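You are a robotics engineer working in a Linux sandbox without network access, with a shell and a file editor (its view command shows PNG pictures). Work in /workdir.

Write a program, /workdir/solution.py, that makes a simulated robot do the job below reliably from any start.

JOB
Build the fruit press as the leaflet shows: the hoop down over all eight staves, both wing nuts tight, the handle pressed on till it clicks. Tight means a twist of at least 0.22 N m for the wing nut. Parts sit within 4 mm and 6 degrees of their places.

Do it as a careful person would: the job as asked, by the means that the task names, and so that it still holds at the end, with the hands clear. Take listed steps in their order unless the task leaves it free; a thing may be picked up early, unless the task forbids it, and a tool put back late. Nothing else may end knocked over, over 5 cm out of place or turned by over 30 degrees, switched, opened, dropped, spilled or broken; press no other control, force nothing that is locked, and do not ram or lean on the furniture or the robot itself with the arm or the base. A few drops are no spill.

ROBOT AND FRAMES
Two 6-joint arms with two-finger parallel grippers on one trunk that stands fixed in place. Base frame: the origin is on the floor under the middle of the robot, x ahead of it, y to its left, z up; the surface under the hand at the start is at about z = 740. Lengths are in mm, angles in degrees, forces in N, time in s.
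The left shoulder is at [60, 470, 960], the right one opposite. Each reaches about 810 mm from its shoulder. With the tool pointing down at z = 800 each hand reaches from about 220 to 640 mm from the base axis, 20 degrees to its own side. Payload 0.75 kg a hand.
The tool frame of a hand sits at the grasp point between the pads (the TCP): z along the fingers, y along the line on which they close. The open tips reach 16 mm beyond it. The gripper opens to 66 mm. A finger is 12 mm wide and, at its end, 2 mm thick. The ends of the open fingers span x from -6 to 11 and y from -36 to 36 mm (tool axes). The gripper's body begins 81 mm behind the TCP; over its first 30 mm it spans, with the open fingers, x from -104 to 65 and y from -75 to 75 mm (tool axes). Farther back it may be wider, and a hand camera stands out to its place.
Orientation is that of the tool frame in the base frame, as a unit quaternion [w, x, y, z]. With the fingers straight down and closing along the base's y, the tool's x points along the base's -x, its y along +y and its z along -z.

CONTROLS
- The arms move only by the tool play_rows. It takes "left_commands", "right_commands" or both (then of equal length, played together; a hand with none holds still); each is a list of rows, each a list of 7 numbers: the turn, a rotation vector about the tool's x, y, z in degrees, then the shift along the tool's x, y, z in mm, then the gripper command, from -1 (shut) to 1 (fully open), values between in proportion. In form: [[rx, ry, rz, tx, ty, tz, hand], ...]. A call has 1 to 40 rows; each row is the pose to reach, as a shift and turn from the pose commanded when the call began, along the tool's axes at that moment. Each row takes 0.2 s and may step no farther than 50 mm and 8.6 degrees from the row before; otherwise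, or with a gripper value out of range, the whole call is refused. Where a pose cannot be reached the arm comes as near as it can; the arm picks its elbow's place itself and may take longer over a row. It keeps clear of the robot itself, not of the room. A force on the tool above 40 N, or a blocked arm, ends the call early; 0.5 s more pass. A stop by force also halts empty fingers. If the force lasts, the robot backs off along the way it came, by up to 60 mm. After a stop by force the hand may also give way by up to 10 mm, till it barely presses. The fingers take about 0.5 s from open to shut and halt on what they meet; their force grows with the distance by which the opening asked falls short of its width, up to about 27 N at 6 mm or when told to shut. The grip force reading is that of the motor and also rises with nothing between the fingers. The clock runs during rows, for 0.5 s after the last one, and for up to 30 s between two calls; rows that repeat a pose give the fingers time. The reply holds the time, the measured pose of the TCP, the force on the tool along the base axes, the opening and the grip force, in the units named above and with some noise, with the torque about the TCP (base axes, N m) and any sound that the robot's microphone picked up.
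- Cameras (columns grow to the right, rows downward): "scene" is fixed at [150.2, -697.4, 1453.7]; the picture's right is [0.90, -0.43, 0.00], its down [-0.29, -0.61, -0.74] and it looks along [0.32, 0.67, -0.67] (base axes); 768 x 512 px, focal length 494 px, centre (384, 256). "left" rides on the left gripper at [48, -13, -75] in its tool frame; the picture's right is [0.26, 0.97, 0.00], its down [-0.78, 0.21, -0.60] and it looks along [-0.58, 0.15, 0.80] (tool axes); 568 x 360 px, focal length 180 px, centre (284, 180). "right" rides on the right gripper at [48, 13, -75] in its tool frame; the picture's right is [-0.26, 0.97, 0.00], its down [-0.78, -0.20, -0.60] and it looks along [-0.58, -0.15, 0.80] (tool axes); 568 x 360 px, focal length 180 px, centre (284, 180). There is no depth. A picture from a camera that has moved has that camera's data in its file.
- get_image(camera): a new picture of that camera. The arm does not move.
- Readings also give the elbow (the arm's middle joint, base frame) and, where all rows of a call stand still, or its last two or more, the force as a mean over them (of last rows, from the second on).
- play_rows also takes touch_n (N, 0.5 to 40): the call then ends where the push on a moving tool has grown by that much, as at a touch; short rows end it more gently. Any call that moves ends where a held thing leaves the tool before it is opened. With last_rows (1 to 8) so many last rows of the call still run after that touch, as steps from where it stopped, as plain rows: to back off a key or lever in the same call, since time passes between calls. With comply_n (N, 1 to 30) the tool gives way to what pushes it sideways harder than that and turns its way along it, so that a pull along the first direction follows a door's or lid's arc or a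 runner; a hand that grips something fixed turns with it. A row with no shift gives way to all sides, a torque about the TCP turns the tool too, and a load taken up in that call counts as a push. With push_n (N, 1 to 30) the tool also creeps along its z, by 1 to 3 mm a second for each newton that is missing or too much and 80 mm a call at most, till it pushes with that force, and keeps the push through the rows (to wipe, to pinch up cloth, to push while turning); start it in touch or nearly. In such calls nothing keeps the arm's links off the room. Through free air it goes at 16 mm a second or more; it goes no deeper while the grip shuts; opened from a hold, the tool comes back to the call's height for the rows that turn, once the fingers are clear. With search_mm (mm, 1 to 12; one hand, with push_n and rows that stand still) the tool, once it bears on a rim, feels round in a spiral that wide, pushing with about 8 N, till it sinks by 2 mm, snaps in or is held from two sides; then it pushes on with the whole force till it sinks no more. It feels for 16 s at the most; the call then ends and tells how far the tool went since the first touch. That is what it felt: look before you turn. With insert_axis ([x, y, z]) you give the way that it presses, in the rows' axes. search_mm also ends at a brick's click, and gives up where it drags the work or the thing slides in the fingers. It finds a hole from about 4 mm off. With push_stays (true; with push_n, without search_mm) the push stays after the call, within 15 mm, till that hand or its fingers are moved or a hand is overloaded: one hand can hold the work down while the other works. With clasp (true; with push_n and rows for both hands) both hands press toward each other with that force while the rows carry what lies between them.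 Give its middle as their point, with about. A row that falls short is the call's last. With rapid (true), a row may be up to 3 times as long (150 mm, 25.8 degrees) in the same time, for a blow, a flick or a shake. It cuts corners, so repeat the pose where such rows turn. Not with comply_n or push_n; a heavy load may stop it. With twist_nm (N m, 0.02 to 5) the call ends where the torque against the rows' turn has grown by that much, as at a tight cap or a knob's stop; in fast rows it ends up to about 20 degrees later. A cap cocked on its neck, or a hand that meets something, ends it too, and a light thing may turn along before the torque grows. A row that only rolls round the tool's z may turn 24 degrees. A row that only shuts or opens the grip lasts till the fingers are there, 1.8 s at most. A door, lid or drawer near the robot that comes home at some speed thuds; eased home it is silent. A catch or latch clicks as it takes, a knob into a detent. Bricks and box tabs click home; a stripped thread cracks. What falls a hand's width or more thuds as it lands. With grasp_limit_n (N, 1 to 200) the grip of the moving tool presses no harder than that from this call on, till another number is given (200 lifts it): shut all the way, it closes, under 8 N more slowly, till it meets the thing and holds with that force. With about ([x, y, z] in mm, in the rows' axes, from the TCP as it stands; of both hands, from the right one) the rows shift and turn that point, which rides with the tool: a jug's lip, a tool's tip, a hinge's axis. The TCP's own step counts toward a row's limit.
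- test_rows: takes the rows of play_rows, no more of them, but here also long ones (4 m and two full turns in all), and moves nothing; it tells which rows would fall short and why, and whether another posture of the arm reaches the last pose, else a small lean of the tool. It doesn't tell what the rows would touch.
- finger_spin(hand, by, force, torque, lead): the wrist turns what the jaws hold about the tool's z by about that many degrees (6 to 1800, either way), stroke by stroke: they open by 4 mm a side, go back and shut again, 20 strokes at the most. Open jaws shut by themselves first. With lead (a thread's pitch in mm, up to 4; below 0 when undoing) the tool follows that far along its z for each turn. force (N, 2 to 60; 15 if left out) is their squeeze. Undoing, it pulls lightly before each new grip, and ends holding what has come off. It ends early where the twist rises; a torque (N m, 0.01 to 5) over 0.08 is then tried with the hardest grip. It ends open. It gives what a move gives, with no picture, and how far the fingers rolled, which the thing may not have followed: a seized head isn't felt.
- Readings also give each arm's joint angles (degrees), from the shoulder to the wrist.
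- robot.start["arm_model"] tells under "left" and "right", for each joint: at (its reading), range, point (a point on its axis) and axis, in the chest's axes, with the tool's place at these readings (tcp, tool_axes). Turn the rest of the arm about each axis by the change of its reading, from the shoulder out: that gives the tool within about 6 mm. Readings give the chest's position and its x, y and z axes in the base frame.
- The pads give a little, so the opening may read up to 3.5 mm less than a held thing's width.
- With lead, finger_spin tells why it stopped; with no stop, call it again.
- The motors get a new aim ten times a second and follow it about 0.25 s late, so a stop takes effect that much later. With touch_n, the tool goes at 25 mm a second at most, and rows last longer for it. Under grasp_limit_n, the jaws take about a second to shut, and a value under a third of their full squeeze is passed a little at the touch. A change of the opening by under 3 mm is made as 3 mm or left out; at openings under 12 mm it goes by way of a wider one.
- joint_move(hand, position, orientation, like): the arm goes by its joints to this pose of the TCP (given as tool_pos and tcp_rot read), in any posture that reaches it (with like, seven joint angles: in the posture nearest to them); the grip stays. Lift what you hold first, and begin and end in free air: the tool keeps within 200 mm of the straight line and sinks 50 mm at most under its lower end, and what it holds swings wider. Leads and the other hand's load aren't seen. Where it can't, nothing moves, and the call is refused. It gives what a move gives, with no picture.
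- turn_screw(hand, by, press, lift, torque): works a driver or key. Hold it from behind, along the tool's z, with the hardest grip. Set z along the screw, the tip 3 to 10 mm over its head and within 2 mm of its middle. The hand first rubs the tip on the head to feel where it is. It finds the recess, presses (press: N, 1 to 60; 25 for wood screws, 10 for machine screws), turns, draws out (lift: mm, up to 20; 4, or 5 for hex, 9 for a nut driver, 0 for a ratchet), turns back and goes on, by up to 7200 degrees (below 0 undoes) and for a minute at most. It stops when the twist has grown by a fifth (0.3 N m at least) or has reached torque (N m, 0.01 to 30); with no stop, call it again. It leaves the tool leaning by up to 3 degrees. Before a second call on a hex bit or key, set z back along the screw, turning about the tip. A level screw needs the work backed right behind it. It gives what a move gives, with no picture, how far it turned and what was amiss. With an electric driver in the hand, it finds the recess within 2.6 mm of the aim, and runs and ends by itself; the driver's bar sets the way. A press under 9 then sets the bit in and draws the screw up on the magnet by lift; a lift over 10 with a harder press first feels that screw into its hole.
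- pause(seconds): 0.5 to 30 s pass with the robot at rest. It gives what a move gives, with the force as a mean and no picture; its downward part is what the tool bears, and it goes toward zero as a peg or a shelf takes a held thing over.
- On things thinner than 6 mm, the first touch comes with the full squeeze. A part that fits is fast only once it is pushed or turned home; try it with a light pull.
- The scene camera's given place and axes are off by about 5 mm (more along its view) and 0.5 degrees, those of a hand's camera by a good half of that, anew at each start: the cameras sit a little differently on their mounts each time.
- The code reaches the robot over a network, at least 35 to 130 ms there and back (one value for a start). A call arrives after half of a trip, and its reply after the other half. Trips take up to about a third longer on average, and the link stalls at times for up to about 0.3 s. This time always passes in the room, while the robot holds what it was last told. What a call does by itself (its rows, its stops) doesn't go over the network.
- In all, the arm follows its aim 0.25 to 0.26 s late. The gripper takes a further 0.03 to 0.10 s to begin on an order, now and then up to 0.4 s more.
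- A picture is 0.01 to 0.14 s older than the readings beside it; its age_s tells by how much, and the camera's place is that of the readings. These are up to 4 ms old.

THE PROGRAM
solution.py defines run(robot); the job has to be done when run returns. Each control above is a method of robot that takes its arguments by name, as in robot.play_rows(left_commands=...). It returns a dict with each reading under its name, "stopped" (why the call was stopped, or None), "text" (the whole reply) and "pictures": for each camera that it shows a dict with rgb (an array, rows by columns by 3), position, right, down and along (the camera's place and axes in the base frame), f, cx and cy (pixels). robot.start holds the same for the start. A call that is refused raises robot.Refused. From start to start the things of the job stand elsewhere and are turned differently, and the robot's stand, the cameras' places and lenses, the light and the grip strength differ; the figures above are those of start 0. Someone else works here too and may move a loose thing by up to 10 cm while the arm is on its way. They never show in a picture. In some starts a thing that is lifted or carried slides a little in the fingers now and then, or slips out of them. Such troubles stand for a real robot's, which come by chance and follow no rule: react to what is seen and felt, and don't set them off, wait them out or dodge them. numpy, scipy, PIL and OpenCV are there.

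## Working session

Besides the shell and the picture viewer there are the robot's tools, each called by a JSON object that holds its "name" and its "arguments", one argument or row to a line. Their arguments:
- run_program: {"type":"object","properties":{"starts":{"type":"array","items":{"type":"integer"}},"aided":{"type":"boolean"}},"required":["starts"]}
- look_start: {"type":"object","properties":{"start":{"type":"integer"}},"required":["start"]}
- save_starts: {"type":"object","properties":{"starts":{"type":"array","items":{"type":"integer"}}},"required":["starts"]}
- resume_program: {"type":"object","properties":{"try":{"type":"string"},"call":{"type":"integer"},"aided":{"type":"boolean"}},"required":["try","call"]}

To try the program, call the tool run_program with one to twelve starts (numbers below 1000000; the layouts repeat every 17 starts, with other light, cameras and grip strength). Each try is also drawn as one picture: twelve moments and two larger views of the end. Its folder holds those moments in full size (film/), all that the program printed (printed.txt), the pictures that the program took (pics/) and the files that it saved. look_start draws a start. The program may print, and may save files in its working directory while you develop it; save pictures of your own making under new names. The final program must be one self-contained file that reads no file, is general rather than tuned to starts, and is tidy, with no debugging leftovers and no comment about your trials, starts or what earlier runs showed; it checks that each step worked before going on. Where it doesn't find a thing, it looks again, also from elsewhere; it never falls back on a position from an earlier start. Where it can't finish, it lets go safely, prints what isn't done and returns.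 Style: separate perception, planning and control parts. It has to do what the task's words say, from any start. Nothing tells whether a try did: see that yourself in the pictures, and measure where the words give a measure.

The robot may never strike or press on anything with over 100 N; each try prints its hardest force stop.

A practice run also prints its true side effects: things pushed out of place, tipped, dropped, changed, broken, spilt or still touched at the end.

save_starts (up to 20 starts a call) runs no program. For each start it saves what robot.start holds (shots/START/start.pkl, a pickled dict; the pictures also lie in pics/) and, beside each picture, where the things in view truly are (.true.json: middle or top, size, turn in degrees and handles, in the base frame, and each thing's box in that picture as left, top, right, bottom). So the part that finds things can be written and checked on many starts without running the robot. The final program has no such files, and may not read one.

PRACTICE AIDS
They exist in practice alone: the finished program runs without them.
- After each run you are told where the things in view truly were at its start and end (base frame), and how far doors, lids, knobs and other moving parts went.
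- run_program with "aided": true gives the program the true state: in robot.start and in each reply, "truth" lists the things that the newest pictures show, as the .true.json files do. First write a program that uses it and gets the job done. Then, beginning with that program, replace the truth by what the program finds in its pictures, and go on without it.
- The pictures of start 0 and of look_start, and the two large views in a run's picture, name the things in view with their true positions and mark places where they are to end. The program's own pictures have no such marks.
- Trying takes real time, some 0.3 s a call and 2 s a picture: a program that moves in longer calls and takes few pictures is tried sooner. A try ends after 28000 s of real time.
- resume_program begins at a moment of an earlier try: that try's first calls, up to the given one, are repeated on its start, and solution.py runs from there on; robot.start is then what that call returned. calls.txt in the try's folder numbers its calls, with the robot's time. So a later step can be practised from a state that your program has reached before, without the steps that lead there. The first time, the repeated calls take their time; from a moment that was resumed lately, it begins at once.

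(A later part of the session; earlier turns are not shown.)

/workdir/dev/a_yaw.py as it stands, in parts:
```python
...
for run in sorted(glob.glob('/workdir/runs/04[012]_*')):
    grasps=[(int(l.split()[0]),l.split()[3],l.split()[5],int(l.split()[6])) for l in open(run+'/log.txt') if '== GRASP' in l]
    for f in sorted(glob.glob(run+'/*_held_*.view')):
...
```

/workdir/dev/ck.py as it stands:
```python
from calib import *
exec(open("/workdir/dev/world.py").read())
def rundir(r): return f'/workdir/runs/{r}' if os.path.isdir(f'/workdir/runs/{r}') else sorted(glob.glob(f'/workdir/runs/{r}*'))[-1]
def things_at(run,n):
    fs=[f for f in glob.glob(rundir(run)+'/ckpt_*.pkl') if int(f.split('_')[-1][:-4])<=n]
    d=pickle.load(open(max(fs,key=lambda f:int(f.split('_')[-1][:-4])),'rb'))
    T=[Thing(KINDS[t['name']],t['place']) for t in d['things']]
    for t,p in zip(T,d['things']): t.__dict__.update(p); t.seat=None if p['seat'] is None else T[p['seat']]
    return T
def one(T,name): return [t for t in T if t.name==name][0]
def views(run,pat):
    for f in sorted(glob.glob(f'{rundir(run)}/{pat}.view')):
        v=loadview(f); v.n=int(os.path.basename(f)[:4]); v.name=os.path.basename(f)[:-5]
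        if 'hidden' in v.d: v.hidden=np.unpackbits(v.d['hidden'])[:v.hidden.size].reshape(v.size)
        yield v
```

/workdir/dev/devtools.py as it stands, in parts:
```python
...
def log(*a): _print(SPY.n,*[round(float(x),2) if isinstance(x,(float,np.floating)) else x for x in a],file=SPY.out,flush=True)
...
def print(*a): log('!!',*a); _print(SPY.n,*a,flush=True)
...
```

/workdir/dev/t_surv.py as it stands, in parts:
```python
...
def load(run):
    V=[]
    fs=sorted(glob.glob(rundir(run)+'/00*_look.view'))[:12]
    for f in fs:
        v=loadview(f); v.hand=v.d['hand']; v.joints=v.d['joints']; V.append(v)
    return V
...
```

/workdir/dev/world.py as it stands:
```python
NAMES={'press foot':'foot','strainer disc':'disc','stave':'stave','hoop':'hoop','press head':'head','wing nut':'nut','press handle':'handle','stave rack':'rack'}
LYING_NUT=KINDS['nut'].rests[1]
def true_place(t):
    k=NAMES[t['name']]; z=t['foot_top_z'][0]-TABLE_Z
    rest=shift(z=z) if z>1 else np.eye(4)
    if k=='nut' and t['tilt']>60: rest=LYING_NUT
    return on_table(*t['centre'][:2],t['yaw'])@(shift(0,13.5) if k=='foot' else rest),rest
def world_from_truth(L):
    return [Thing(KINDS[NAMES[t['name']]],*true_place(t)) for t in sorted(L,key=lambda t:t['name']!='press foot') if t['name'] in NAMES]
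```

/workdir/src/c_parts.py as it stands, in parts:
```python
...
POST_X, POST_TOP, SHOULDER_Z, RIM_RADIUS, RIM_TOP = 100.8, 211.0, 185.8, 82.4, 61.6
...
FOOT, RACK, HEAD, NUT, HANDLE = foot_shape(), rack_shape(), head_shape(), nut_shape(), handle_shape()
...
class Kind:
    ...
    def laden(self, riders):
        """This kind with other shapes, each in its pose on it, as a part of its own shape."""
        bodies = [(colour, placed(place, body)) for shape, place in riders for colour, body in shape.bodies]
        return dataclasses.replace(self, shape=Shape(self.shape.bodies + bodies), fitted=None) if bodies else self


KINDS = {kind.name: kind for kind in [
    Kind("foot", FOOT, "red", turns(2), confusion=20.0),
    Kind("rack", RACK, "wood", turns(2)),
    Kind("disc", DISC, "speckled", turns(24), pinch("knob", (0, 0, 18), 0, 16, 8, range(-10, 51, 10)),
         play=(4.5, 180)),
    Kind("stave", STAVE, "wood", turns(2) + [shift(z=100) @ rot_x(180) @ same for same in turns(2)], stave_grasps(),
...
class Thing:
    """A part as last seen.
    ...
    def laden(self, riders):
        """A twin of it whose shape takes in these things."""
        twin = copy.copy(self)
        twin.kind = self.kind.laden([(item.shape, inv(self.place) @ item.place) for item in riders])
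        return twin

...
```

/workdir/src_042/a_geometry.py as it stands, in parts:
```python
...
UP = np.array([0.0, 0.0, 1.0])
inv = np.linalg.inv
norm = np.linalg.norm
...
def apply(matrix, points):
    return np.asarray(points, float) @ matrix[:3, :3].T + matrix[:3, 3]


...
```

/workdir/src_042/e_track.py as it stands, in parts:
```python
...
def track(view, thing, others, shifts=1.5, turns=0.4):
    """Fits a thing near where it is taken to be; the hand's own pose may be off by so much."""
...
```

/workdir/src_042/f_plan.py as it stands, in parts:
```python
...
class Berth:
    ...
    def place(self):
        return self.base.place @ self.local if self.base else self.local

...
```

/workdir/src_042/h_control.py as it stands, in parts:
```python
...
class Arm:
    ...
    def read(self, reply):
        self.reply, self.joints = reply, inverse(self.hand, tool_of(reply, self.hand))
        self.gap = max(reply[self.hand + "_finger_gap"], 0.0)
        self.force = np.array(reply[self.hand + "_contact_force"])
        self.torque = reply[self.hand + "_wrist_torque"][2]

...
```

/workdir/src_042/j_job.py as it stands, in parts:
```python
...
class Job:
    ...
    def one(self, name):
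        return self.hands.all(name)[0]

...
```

```bash
cd /workdir/dev; cat > t_nutbase.py <<'EOF'
from ck import *
import collections
S=collections.defaultdict(list)
for run in sys.argv[1:]:
    L=open(rundir(run)+'/log.txt').read().split('\n')
    n0=[int(l.split()[0]) for l in L if 'STEP fit_nuts' in l]
    if not n0: continue
    for f in sorted(glob.glob(rundir(run)+'/*_held_nut.view')):
        n=int(os.path.basename(f)[:4]); ff=f.replace('held_nut','foot')
        if n<n0[0] or not os.path.exists(ff): continue
        h=pickle.load(open(f,'rb')); c=apply(h['place'],NUT.centre)
        if not 964<c[2]<995: continue
        v=next(views(run,f'{n:04d}_foot')); d=v.d
        tn=[t for t in d['truth'] if NAMES.get(t['name'])=='nut' and norm(t['centre']-c)<15]; th=[t for t in d['truth'] if NAMES.get(t['name'])=='head']
        if not tn or not th: continue
        true=np.array(tn[0]['centre'])-th[0]['centre']
        foot=Thing(KINDS['foot'],d['prior'],d['rest'],d['doubt'])
        O=[Thing(KINDS[k],p) for k,p in d['others']]
        out=f'{run} {n} '
        for name,names in (('foot',()),('+head',('head',)),('+hoop',('head','hoop'))):
            R=[t for t in O if t.name in names]
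            fit=track(v,foot.laden(R),[(t.shape,t.place) for t in O if t not in R])
            x=np.sign(apply(inv(fit.place),c)[0])*POST_X
            stud=apply(fit.place,(x,0,POST_TOP)); yaw=np.radians(th[0]['yaw']); ax=np.array([np.cos(yaw),np.sin(yaw),0]); ax*=np.sign(ax@true)
            e=(c-stud)-(true-ax*POST_X-(0,0,POST_TOP+740-935.5+(935.5-th[0]['centre'][2])*0))
            e=np.array([e@ax,e@np.cross(UP,ax),e[2]])
            S[name].append([fit.support,*e]); out+=f' {name} {fit.support:.2f} {e.round(1)}'
        if S['foot'][-1][0]<.42: print(out)
for k,v in S.items():
    v=np.array(v); print(k,len(v),'support',v[:,0].mean().round(2),v[:,0].min().round(2),'mean',v[:,1:].mean(0),'sd',v[:,1:].std(0),'max',abs(v[:,1:]-v[:,1:].mean(0)).max(0))
EOF
export OMP_NUM_THREADS=1 OPENBLAS_NUM_THREADS=1; (python t_nutbase.py $(cd ../runs; ls -d 042_*) > /tmp/o1.txt 2>&1 &); python t_nutbase.py $(cd ../runs; ls -d 041_*) 2>&1 | tail -12; sleep 5; tail -22 /tmp/o1.txt
```

```text
foot 46 support 0.62 0.44 mean [1.   0.05 0.43] sd [1.29 1.29 0.79] max [2.81 3.61 1.83]
+head 46 support 0.63 0.56 mean [0.56 0.35 0.27] sd [1.03 1.49 0.91] max [2.55 2.89 2.47]
+hoop 46 support 0.6 0.44 mean [0.75 0.5  0.07] sd [1.24 1.56 1.27] max [3.   3.38 2.76]
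```

```bash
sleep 20; tail -22 /tmp/o1.txt
```

```text
042_start41 859  foot 0.36 [-0.7  1.2 -0.4] +head 0.53 [-0.  -0.1  0.1] +hoop 0.57 [-1.  -0.3  0.3]
042_start41 861  foot 0.35 [-1.1  1.8 -2.5] +head 0.47 [-0.1  0.2 -0.9] +hoop 0.53 [-1.  -0.1 -0.3]
042_start48 755  foot 0.26 [ 2.2  0.4 -1.3] +head 0.43 [ 0.7  0.7 -0.9] +hoop 0.57 [ 0.8  0.8 -0.3]
042_start48 757  foot 0.25 [ 2.2  0.3 -0.9] +head 0.38 [ 0.1  0.5 -0.8] +hoop 0.53 [ 0.1  0.6 -0.2]
foot 59 support 0.63 0.25 mean [0.56 0.71 1.26] sd [1.13 1.24 1.27] max [2.39 3.11 3.78]
+head 59 support 0.63 0.38 mean [-0.18  0.05  0.72] sd [0.96 1.16 1.07] max [2.56 2.27 2.04]
+hoop 59 support 0.62 0.52 mean [0.5  0.18 0.1 ] sd [1.39 1.35 1.26] max [4.59 2.67 2.89]
```

```bash
cd /workdir/dev; python - <<'EOF'
s=open('t_nutbase.py').read()
s=s.replace("""(('foot',()),('+head',('head',)),('+hoop',('head','hoop'))):""","""(('foot',()),('+head',('head',)),('head',None)):""")
s=s.replace("""            R=[t for t in O if t.name in names]
            fit=track(v,foot.laden(R),[(t.shape,t.place) for t in O if t not in R])
""","""            if names is None:
                hd=one(O,'head'); hd.doubt=foot.doubt; hd.rest=inv(foot.place)@hd.place
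                fit=track(v,hd,[(t.shape,t.place) for t in O+[foot] if t is not hd]); fit.place=fit.place@inv(hd.rest)
            else:
                R=[t for t in O if t.name in names]
                fit=track(v,foot.laden(R),[(t.shape,t.place) for t in O if t not in R])
""")
open('t_nutbase.py','w').write(s)
EOF
export OMP_NUM_THREADS=1 OPENBLAS_NUM_THREADS=1; (python t_nutbase.py $(cd ../runs; ls -d 042_*) > /tmp/o1.txt 2>&1 &); python t_nutbase.py $(cd ../runs; ls -d 041_*) 2>&1 | tail -12; sleep 40; tail -22 /tmp/o1.txt
```

```text
foot 46 support 0.62 0.44 mean [1.   0.05 0.43] sd [1.29 1.29 0.79] max [2.81 3.61 1.83]
+head 46 support 0.63 0.56 mean [0.56 0.35 0.27] sd [1.03 1.49 0.91] max [2.55 2.89 2.47]
head 46 support 0.66 0.58 mean [0.47 0.37 0.31] sd [1.11 1.45 0.92] max [2.91 2.89 2.45]
042_start41 859  foot 0.36 [-0.7  1.2 -0.4] +head 0.53 [-0.  -0.1  0.1] head 0.72 [-0.3 -0.1 -0. ]
042_start41 861  foot 0.35 [-1.1  1.8 -2.5] +head 0.47 [-0.1  0.2 -0.9] head 0.64 [-0.1  0.2 -0.7]
042_start48 755  foot 0.26 [ 2.2  0.4 -1.3] +head 0.43 [ 0.7  0.7 -0.9] head 0.74 [ 0.9  0.8 -0.9]
042_start48 757  foot 0.25 [ 2.2  0.3 -0.9] +head 0.38 [ 0.1  0.5 -0.8] head 0.64 [ 0.4  0.5 -1. ]
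foot 59 support 0.63 0.25 mean [0.56 0.71 1.26] sd [1.13 1.24 1.27] max [2.39 3.11 3.78]
+head 59 support 0.63 0.38 mean [-0.18  0.05  0.72] sd [0.96 1.16 1.07] max [2.56 2.27 2.04]
head 59 support 0.65 0.54 mean [-0.18 -0.    0.88] sd [1.01 1.23 1.28] max [2.62 2.3  2.45]
```

```bash
cd /workdir/runs; for r in 04[012]_*; do grep -B12 -A14 "not where it was" $r/log.txt | grep -E "GRASP|find |not where" | cut -c1-150 | sed "s/^/$r /" | head -4; done | grep -v foot | sed 's/array//; s/cost.*open [0-9]*//; s/!! Trying again: //' | cut -c1-150
```

```text
040_start10 27 find handle 12 (([310.2, 299.2, 751.5]), 79, 0, [([304.0, 302.0, 751.0], -100.0, 0)])
040_start10 27 find nut 12 (([410.9, 371.1, 749.1]), 134, 90, [([402.0, 375.0, 749.0], 133.0, 90)])
040_start10 27 find nut 12 (([276.9, -34.6, 749.1]), 47, 90, [([402.0, 375.0, 749.0], 133.0, 90)])
040_start10 27 find disc 12 (([ 294.1, -167.6,  753. ]), 0, 0, [([293.0, -161.0, 753.0], 17.0, 0)])
040_start2 185 == GRASP disc right knob 10 0.0  [ 336.9 -341.9  753. ]
040_start2 188 the disc is not where it was.
040_start2 202 find disc 6 (([ 374.9, -291.8,  753. ]), -1, 0, [([373.0, -294.0, 753.0], 83.0, 0)])
040_start2 202 == GRASP disc right knob 0 0.0  [ 374.9 -291.8  753. ]
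040_start3 27 == GRASP nut left tips 75 0.0  [294.1  50.2 749.1]
040_start3 33 the nut is not where it was.
040_start3 47 find nut 6 (([335.3,  -3.7, 749.1]), 46, 90, [([330.0, -4.0, 749.0], 46.0, 90)])
040_start3 47 == GRASP nut left sides 0 0.0  [335.3  -3.7 749.1]
040_start7 220 == GRASP disc right knob 10 0.0  [ 417.4 -263.4  753. ]
040_start7 225 the disc is not where it was.
040_start7 239 find disc 6 (([ 459.8, -182. ,  753. ]), 0, 0, [([453.0, -190.0, 753.0], 133.0, 0)])
040_start7 239 == GRASP disc right knob 10 0.0  [ 459.8 -182.   753. ]
041_start18 663 == GRASP nut left tips 0 0.0  [395.3 405.6 751. ]
041_start18 668 the nut is not where it was.
041_start18 682 find nut 6 (([438.3, 486.8, 751. ]), 95, 0, [([439.0, 482.0, 751.0], -85.0, 0)])
041_start18 682 == GRASP nut left tips 0 0.0  [438.3 486.8 751. ]
041_start20 666 == GRASP nut left tips 0 0.0  [397.8 362.8 751. ]
041_start20 672 the nut is not where it was.
041_start20 686 find nut 6 (([327.3, 425.7, 751. ]), 97, 0, [([322.0, 422.0, 751.0], -82.0, 0)])
041_start20 686 == GRASP nut left tips 0 0.0  [327.3 425.7 751. ]
041_start21 27 == GRASP nut left rolled 75 0.0  [367.7 232.6 749.1]
041_start21 32 the nut is not where it was.
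041_start21 46 find nut 6 (([397.4, 276.8, 749. ]), 143, 90, [([397.0, 273.0, 749.0], 144.0, 90)])
041_start21 46 == GRASP nut left rolled -135 0.0  [397.4 276.8 749. ]
041_start25 679 == GRASP hoop right wall 10 0.0  [ 305.1 -429.5  749. ]
041_start25 682 the hoop is not where it was.
041_start25 690 == GRASP hoop right wall 10 0.0  [ 306.1 -427.9  749. ]
041_start25 768 == GRASP nut right tips 0 0.0  [ 408.  -314.9  751. ]
042_start35 198 == GRASP disc right knob 40 16  [628.5 -40.8 753. ]
042_start35 200 the disc is not where it was.
042_start35 207 find disc 2 (([663.8,  26.7, 753. ]), 7, 0, [([665.0, 31.0, 753.0], -170.0, 0)])
042_start37 631 == GRASP nut left tips 0 41  [401.1 360.  751. ]
042_start37 637 the nut is not where it was.
042_start37 652 find nut 6 (([468.7, 397.5, 751. ]), 108, 0, [([461.0, 396.0, 751.0], -73.0, 0)])
042_start37 652 == GRASP nut left tips 0 41  [468.7 397.5 751. ]
042_start42 640 == GRASP hoop right wall 10 18  [ 306.1 -429.   749. ]
042_start42 643 the hoop is not where it was.
042_start42 658 find hoop 6 (([ 273.4, -337.3,  749. ]), 0, 0, [([272.0, -339.0, 749.0], -94.0, 0)])
042_start42 658 == GRASP hoop right wall 10 18  [ 273.4 -337.3  749. ]
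042_start47 1089 == GRASP handle left rough 40 14.88  [743.5 228.5 751.5]
042_start47 1092 the handle is not where it was.
042_start47 1099 find handle 2 (([827. , 204.2, 751.5]), 92, 0, [([836.0, 198.0, 751.0], -87.0, 0)])
```

```bash
cd /workdir/runs; f() { echo "--- $1 $2..$3"; awk -v a=$2 -v b=$3 '$1>=a && $1<=b' $1/log.txt | cut -c1-170; }; f 042_start42 62 71; f 042_start42 903 918; f 042_start37 1028 1039; f 042_start44 626 634
```

```text
--- 042_start42 62..71
63   step to [260.2  48.4 834.2] miss [ 1.  -0.6 -0.2] F [ 2.  -5.5 -2.3] gap 66.0
63 checkpoint
63 == GRASP nut left rolled 75 41 cost 3.9 open 48 [289.9  34.3 749.7]
66 track nut 0.78 63 moved [ 1.9 -0.5  0.5] [-0.   0.   0.7]
66 track nut 0.75 83 moved [ 2.  -0.4  2.2] [-0.2 -0.   0.3]
66 track nut 0.52 82 moved [ 2.3 -0.   1.7] [-0.2 -0.1 -1.6]
66 track nut 0.42 102 moved [ 2.4 -0.6  1.4] [ 0. -0.  9.]
67   step to [284.1  40.6 768.5] miss [-2.7  0.3  0.8] F [-1.7  2.7  1.9] gap 48.0
68   step to [284.1  40.6 768.5] miss [-1.3 -0.5  0.4] F [-1.7  3.7  1.9] gap 48.0
69 track nut 0.8 68 moved [0.4 0.3 0.7] [ 0.   0.1 -0.1]
69 track nut 0.76 98 moved [0.5 0.2 2.8] [-0.3  0.1 -1.8]
69 track nut 0.5 98 moved [0.5 0.6 1.2] [-0.1  0.1 -4.8]
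69 track nut 0.41 117 moved [0.8 0.2 1.4] [0.  0.1 9.3]
70    # play_rows ["left hand out of reach, approached as far as the arm can: row 2 (row 2: the arm would meet the robot's body; short by 6.0 mm and 0.0 degrees)"] {}
70 !! Trying again: the arm fell short of a pose.
--- 042_start42 903..918
903   step to [412.4 388.  750.6] miss [-2.1  0.1 -0.4] F [-1.8  0.4  2.1] gap 65.1
904   step to [412.4 388.  750.6] miss [-0.2  0.4 -0.8] F [ 1.8 -1.  -3.3] gap 65.1
906   grip 0 40.6
907   step to [412.4 388.  749.1] miss [ 1.1 -0.9  2.5] F [ 1.1 -0.3 -3.6] gap 40.6
908   step to [412.4 388.  759.1] miss [ 0.7 -1.2  1.3] F [ 2.2 -0.9 -3.5] gap 40.6
909   step to [412.4 388.  771.1] miss [-1.1 -0.3 -0.1] F [ 1.7  0.1 -3. ] gap 40.6
909 == LEAVE foot cost 0.0 open 65 [296.5  62.8 946.4]
910 held nut 0.7 116 slack 1 lips moved [ 0.3  0.4 -0.6] [ 0.  -0.6 -0. ] at [410.8 388.3 782.6] [([416.0, 384.0, 781.0], -105.0, 0)]
912 held nut 0.74 116 slack 1 lips moved [0.1 0.4 2.4] [-1.6 -0.6  0.7] at [322.7 226.4 984.8] [([326.0, 226.0, 981.0], -58.0, 3)]
913    # play_rows ['heard: thud', 'stopped in row 5 (left hand): the held thing left the tool; the commanded pose is now the measured one'] {'heard': 'thud'}
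913 !! Trying again: stopped in row 5 (left hand): the held thing left the tool; the commanded pose is now the measured one.
914    # play_rows ['stopped in row 1 (left hand): the held thing left the tool; the commanded pose is now the measured one'] {}
914 !! Trying again: stopped in row 1 (left hand): the held thing left the tool; the commanded pose is now the measured one.
916   step to [ 295.7   64.8 1033. ] miss [-1.9  0.7  9.2] F [-0.3 -0.9 -3.2] gap 0.0
--- 042_start37 1028..1039
1028   roll 88.89 87.22 T 0.33 F [1.3 0.6 1.9] z [ 382.  -110.6  954.1]
1029   roll 90.39 88.56 T 0.35 F [1.2 1.3 2.1] z [ 382.  -110.6  954.1]
1030   roll 91.89 90.02 T 0.42 F [2.6 1.  2. ] z [ 381.9 -110.5  954.1]
1031   roll 93.39 91.22 T 0.42 F [1.4 0.6 3.1] z [ 381.9 -110.4  954.1]
1032   roll 94.89 92.82 T 0.48 F [1.2 0.3 0.9] z [ 381.8 -110.3  954.1]
1033   roll 80.89 80.82 T -0.07 F [-3.5 -2.8 -1.7] z [ 380.4 -111.8  954.1]
1033   roll 80.89 80.82 T -0.07 F [-3.5 -2.8 -1.7] z [ 380.4 -111.8  954.1]
1034   grip 66 65.8
1036   step to [ 379.2 -109.8  997.5] miss [-0.2  0.5  9. ] F [-0.7  0.  -2.5] gap 65.8
1038 spun 0.47 [ 383.5 -110.8  943.2] -174.58 [([376.0, -109.0, 950.0], 11.0, 0)]
1038 track head 0.6 191 moved [-0.5  1.6 -2.4] [ 0.7 -0.6  0.1]
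1038 !! Trying again: the nut is stuck above the bar.
--- 042_start44 626..634
626   grip 0 17.7
627   step to [ 337.9 -334.6  747.9] miss [-0.2  0.5 -0.2] F [ 2.1  0.2 -5.5] gap 17.7
628   step to [ 337.9 -334.6  757.9] miss [-0.3 -0.4 -0.1] F [ 1.5  0.8 -5.4] gap 17.7
629   step to [ 337.9 -334.6  769.9] miss [-0.5 -0.2 -0.4] F [-0.5 -0.4 -3.4] gap 20.7
629 == LEAVE foot cost 0.04 open 42 [351.2 -17.6 876.2]
630 held hoop 0.64 351 slack 1 lips moved [-2.   4.3 24.3] [-4.5  1.4 -2.7] at [ 342.  -333.4  754.8] [([344.0, -329.0, 753.0], 93.0, 3)]
631    # play_rows ['stopped in row 1 (right hand): the held thing left the tool; the commanded pose is now the measured one'] {}
631 !! Trying again: stopped in row 1 (right hand): the held thing left the tool; the commanded pose is now the measured one.
633   step to [ 392.6 -301.8  824.4] miss [3.2 2.6 6.2] F [ 0.7  0.5 -2.8] gap 0.0
```

```bash
cd /workdir/runs; f() { echo "--- $1 $2..$3"; awk -v a=$2 -v b=$3 '$1>=a && $1<=b' $1/log.txt | cut -c1-170; }; grep -h "passed its limit" 042_start50/log.txt 042_start49/log.txt | cut -c1-100; f 042_start50 606 640 | grep -v "step to" ; f 042_start39 254 263; f 042_start39 1020 1140 | grep -E "==|!!" 
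```

```text
182    # play_rows ['stopped in row 2 (left hand): the force on the tool passed its limit at 40 N (t
246    # play_rows ['stopped in row 9 (right hand): the force on the tool passed its limit at 40 N (
--- 042_start50 606..640
609 track foot 0.62 663 moved [ 0.3 -0.   0.4] [ 0.1 -0.  -0. ]
609 held hoop 0.69 295 slack 0.12 lips moved [-0.   0.  -0.1] [-0.1 -0.  -0. ] at [360.5   8.7 910.2] [([357.0, 11.0, 910.0], 1.0, 0)]
620 track foot 0.6 626 moved [-0.  -0.  -0.1] [-0.1  0.1  0. ]
620 held hoop 0.69 276 slack 0.12 lips moved [-0.1  0.  -0.1] [ 0. -0. -0.] at [358.6   7.2 884.7] [([355.0, 9.0, 885.0], 1.0, 0)]
622   grip 42 41.5
625 track foot 0.52 697 moved [ 0.1 -0.4 -0.6] [ 0.  -0.1  0. ]
625 track hoop 0.72 337 moved [ 4.3 -0.4  0.2] [ 0.3  0.  -1.1]
627   grip 66 65.6
628 track foot 0.63 731 moved [-0.3  0.   0.4] [ 0.3 -0.1 -0. ]
628 track hoop 0.73 251 moved [ 5.5 -0.  -1.5] [-0.   0.  -1.9]
628 !! Trying again: the hoop does not sit as it should.
630 checkpoint
630 == GRASP hoop left wall 0 18 cost 0.0 open 42 [362.2   6.  882.7]
633 track hoop 0.73 361 moved [-0.9 -1.1  1. ] [-0.1 -0.1  0.1]
635 track hoop 0.71 359 moved [0.1 0.  0.2] [ 0.1 -0.1  0.1]
--- 042_start39 254..263
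254 track foot 0.73 715 moved [ 2.2 -0.1 -0.3] [-0.  -0.1  0.1]
255   haul [-12.2   6.5   0. ] [19.1 -3.7  0.2] [ 299.  -188.8  795.4]
256 track foot 0.73 715 moved [ 2.2  0.3 -0.3] [-0.1 -0.1  0.1]
257   haul [-12.8   6.    0. ] [21.2 -1.9 -0.2] [ 299.  -188.8  795.4]
258 track foot 0.73 714 moved [1.8 0.  0. ] [-0.  -0.2  0.3]
259   haul [-12.5   7.3   0. ] [17.7 -5.  -0.5] [ 296.9 -188.   795.7]
260 track foot 0.73 706 moved [ 2.3 -0.8 -0.1] [ 0.1 -0.2 -0.6]
261   haul [0. 0. 0.] [-3.5 -1.1  0.1] [ 296.4 -187.3  795.4]
263    # play_rows ['stopped in row 1 (right hand): the force on the tool passed its limit at 40 N (the readings are from after the stop); the commanded pose is now the m
263 !! Trying again: stopped in row 1 (right hand): the force on the tool passed its limit at 40 N (the readings are from after the stop); the commanded pose is now the m
1024 == LEAVE foot cost 0.0 open 65 [ 368.9 -133.4  948.9]
1039 == NOT IN nut [[1.1 0.9 3.8]]
1056 == NOT IN nut [[1.2 0.9 4.2]]
1075 == NOT IN nut [[1.3 0.8 4. ]]
1092 == NOT IN nut [[1.1 0.8 3.9]]
1111 == NOT IN nut [[1.4 0.9 3.6]]
1129 == NOT IN nut [[1.1 0.9 4.1]]
1133 !! Trying again: the nut does not go in.
1135 == LEAVE None cost 0.0 open 65 [ 501.9 -314.9  740. ]
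```

```bash
cd /workdir/runs; f() { echo "--- $1 $2..$3"; awk -v a=$2 -v b=$3 '$1>=a && $1<=b' $1/log.txt | cut -c1-170; }; f 042_start39 1029 1039;  f 042_start39 1048 1056; f 042_start50 610 624 | grep step; f 042_start39 236 244; grep -h "== GRASP foot" 042_start39/log.txt;  f 042_start50 174 186; f 042_start49 240 248
```

```text
--- 042_start39 1029..1039
1029   step to [ 368.9 -136.7  960.2] miss [-1.6 -0.9  0.6] F [2.1 1.1 1.6] gap 40.5
1030   step to [ 368.9 -136.7  960.2] miss [-1.1 -1.2 -0.6] F [-2.7 -3.3 -1.7] gap 40.5
1031   step to [ 368.9 -136.7  960.2] miss [-0.7 -0.7 -0.5] F [-4.3 -4.3 -1.9] gap 40.5
1032 track foot 0.77 144 moved [ 0.4  0.1 -0. ] [0.3 0.1 0.1]
1032 held nut 0.76 117 slack 0.12 lips moved [ 0. -0. -0.] [0. 0. 0.] at [ 368.3 -136.4  970.6] [([364.0, -139.0, 967.0], 52.0, 1)]
1033   step to [ 369.6 -137.1  954.7] miss [0.8 2.1 2.7] F [0.2 1.5 1.3] gap 40.5
1034   step to [ 369.6 -137.1  954.7] miss [ 0.7 -0.1 -0.9] F [-1.6 -0.7  0.8] gap 40.5
1035   step to [ 369.6 -137.1  951.4] miss [ 1.2 -0.3  0.2] F [ 5.3  5.6 -0.5] gap 40.5
1036   step to [ 369.6 -137.1  948. ] miss [ 1.2 -0.   1.8] F [5.2 4.1 3.1] gap 40.5
1037   step to [ 369.6 -137.1  944.7] miss [1.4 0.1 4.9] F [ 1.6  1.2 12.4] gap 40.5
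1038   step to [ 369.6 -137.1  944.7] miss [1.4 0.1 5. ] F [-1.  -1.5 10.9] gap 40.5
1039 track foot 0.78 146 moved [ 0.1 -0.2  0. ] [-0.   0.   0.1]
1039 held nut 0.73 116 slack 0.12 lips moved [ 0.1 -0.  -0. ] [ 0.  0. -0.] at [ 370.9 -136.4  960.6] [([367.0, -138.0, 957.0], 52.0, 0)]
1039 == NOT IN nut [[1.1 0.9 3.8]]
--- 042_start39 1048..1056
1048   step to [ 370.4 -136.9  960.3] miss [0.  0.4 4.5] F [1.  1.1 2. ] gap 40.5
1049   step to [ 370.4 -136.9  960.3] miss [-0.1 -0.   1.2] F [ 0.2 -0.7  2.2] gap 40.5
1050 track foot 0.75 149 moved [-0.1 -0.3 -0.4] [ 0.  -0.4 -0.1]
1050 held nut 0.76 117 slack 0.12 lips moved [-0. -0.  0.] [0. 0. 0.] at [ 370.5 -136.3  972.6] [([367.0, -138.0, 969.0], 52.0, 1)]
1051   step to [ 369.5 -137.2  954.9] miss [ 0.8 -0.   0. ] F [4.8 5.6 0.7] gap 40.5
1052   step to [ 369.5 -137.2  951.6] miss [ 0.9 -0.2 -0.5] F [ 5.6  6.4 -0.4] gap 40.5
1053   step to [ 369.5 -137.2  948.3] miss [1.4 0.3 1.8] F [6.1 5.5 2.8] gap 40.5
1054   step to [ 369.5 -137.2  944.9] miss [1.4 0.4 5.1] F [ 1.1 -0.2 10.2] gap 40.5
1055   step to [ 369.5 -137.2  944.9] miss [1.5 0.4 5.1] F [ 2.4  2.3 13. ] gap 40.5
1056 track foot 0.78 147 moved [-0.2  0.1 -0.2] [-0.   0.1 -0. ]
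1056 held nut 0.72 117 slack 0.12 lips moved [0.1 0.  0.1] [ 0. -0.  0.] at [ 370.5 -136.3  960.9] [([367.0, -139.0, 957.0], 52.0, 0)]
1056 == NOT IN nut [[1.2 0.9 4.2]]
610   step to [356.9   6.6 894.6] miss [2.  1.4 2.2] F [ 5.2  7.6 -1.8] gap 18.7
611   step to [356.9   6.6 894.6] miss [ 1.  -0.2  0.5] F [ 1.3  2.1 -2.7] gap 18.7
612   step to [356.9   6.6 894.6] miss [ 0.8 -0.5  0.6] F [ 0.8  2.  -2.3] gap 18.7
613   step to [356.9   6.6 894.6] miss [ 0.8 -0.5  0.7] F [ 2.   1.2 -2.6] gap 18.7
614   step to [356.9   6.6 891.3] miss [1.6 0.8 0. ] F [-0.1  0.4  0.2] gap 18.7
615   step to [356.9   6.6 887.9] miss [ 0.5  0.  -1.6] F [ 2.1  1.6 -0.7] gap 18.7
616   step to [356.9   6.6 884.6] miss [-0.  -0.1  1.2] F [-0.2 -0.9  1.3] gap 18.7
617   step to [356.9   6.6 881.3] miss [0.  0.3 0.7] F [0.1 0.1 0.2] gap 18.7
618   step to [356.9   6.6 877.9] miss [-0.5 -0.2 -0.8] F [1.3 1.  0.5] gap 18.7
619   step to [356.9   6.6 874.6] miss [-0.6  0.5  1.5] F [1.2 0.5 2.2] gap 18.7
623   step to [359.7 -55.  908. ] miss [ 0.3 -1.4 -2.6] F [ 0.   0.8 -2.4] gap 41.5
624   step to [359.7 -54.8 941. ] miss [ 1.7 -0.4  0.6] F [-0.2  1.  -3.3] gap 41.5
--- 042_start39 236..244
236 track foot 0.73 726 moved [2. 0. 0.] [ 0.3 -0.1 -0.2]
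237   haul [-10.4   5.6   0. ] [17.1 -2.5  0.2] [ 330.7 -206.5  795.5]
238 track foot 0.72 708 moved [ 1.2  1.3 -0.3] [-0.2 -0.1  0.7]
239   haul [-10.6   5.8   0. ] [18.6 -3.2 -0.1] [ 323.8 -202.4  795.3]
240 track foot 0.73 725 moved [ 2.4 -0.7 -0.3] [ 0.1 -0.  -0.6]
241   haul [-10.6   5.6   0. ] [20.1 -1.6  0.1] [ 318.8 -199.8  795.1]
242 track foot 0.73 709 moved [ 1.2  1.8 -0.2] [-0.1 -0.   1. ]
243   haul [-11.1   5.9   0. ] [17.7 -2.4  0.6] [ 312.6 -196.3  795.3]
244 track foot 0.74 723 moved [ 1.6 -0.   0.2] [ 0.2 -0.2 -0.1]
128 == GRASP foot right rim -20 6 cost 6.23 open 13 [ 635.5 -113.7  845.5]
210 == GRASP foot right rim 10 6 cost 5.21 open 13 [ 424.  -163.2  845.5]
266 == GRASP foot right rim -10 6 cost 3.79 open 13 [ 374.6 -153.3  848. ]
311 == GRASP foot left rim 10 6 cost 5.44 open 13 [ 402.1 -103.8  845.5]
347 == GRASP foot left rim -10 6 cost 3.63 open 13 [365.9 -37.6 845.5]
368 == GRASP foot left rim -10 6 cost 4.89 open 13 [362.1 -28.4 845.5]
--- 042_start50 174..186
174   haul [ 1.  -9.9  0. ] [-11.4  32.4   8.2] [337.5  -9.1 792.4]
175 track foot 0.7 486 moved [-2.2  1.  -0.3] [-0.8 -0.9 -0.5]
176   haul [ 0.4 -9.7  0. ] [-9.1 30.   5.8] [340.8 -16.1 792.4]
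177 track foot 0.71 486 moved [-0.8  1.3 -0.4] [-0.   0.1  0.6]
178   haul [ -0.1 -10.    0. ] [-11.8  31.1   7.6] [344.2 -22.3 792.3]
179 track foot 0.71 488 moved [ 0.4  1.  -0.5] [-0.4 -0.2 -0.6]
180   haul [ -0.9 -10.5   0. ] [-10.7  36.    7.9] [346.7 -28.4 792.4]
181 track foot 0.71 496 moved [-0.1  0.9 -0.4] [ 0.  -0.2 -0.2]
182    # play_rows ['stopped in row 2 (left hand): the force on the tool passed its limit at 40 N (the readings are from after the stop); the commanded pose is now the me
183   haul [0. 0. 0.] [-0.4  0.9 -2.7] [346.7 -28.  792.5]
185   grip 13 12.9
186   step to [345.4 -30.2 820.4] miss [ 4.7 -5.5 18.5] F [ 3.7 -7.7 -1.6] gap 12.9
--- 042_start49 240..248
240   step to [ 341.6 -107.1  801.5] miss [ 0.4 -0.2  0.2] F [-2.5 -4.6  1.6] gap 13.0
241   step to [ 342.2 -106.9  798.2] miss [0.1 0.3 1.2] F [-4.  -4.6  1. ] gap 13.0
242   step to [ 342.9 -106.8  795. ] miss [0.1 0.3 0.6] F [-3.3 -3.9  1.7] gap 13.0
243   step to [ 342.9 -106.8  795. ] miss [1.1 0.1 0.1] F [ 0.1 -0.1  2. ] gap 13.0
245   grip 0 6.2
246    # play_rows ['stopped in row 9 (right hand): the force on the tool passed its limit at 40 N (the readings are from after the stop); the commanded pose is now the m
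247   haul [0. 0. 0.] [ 2.6  3.1 -1.5] [ 345.3 -105.5  795.3]
```

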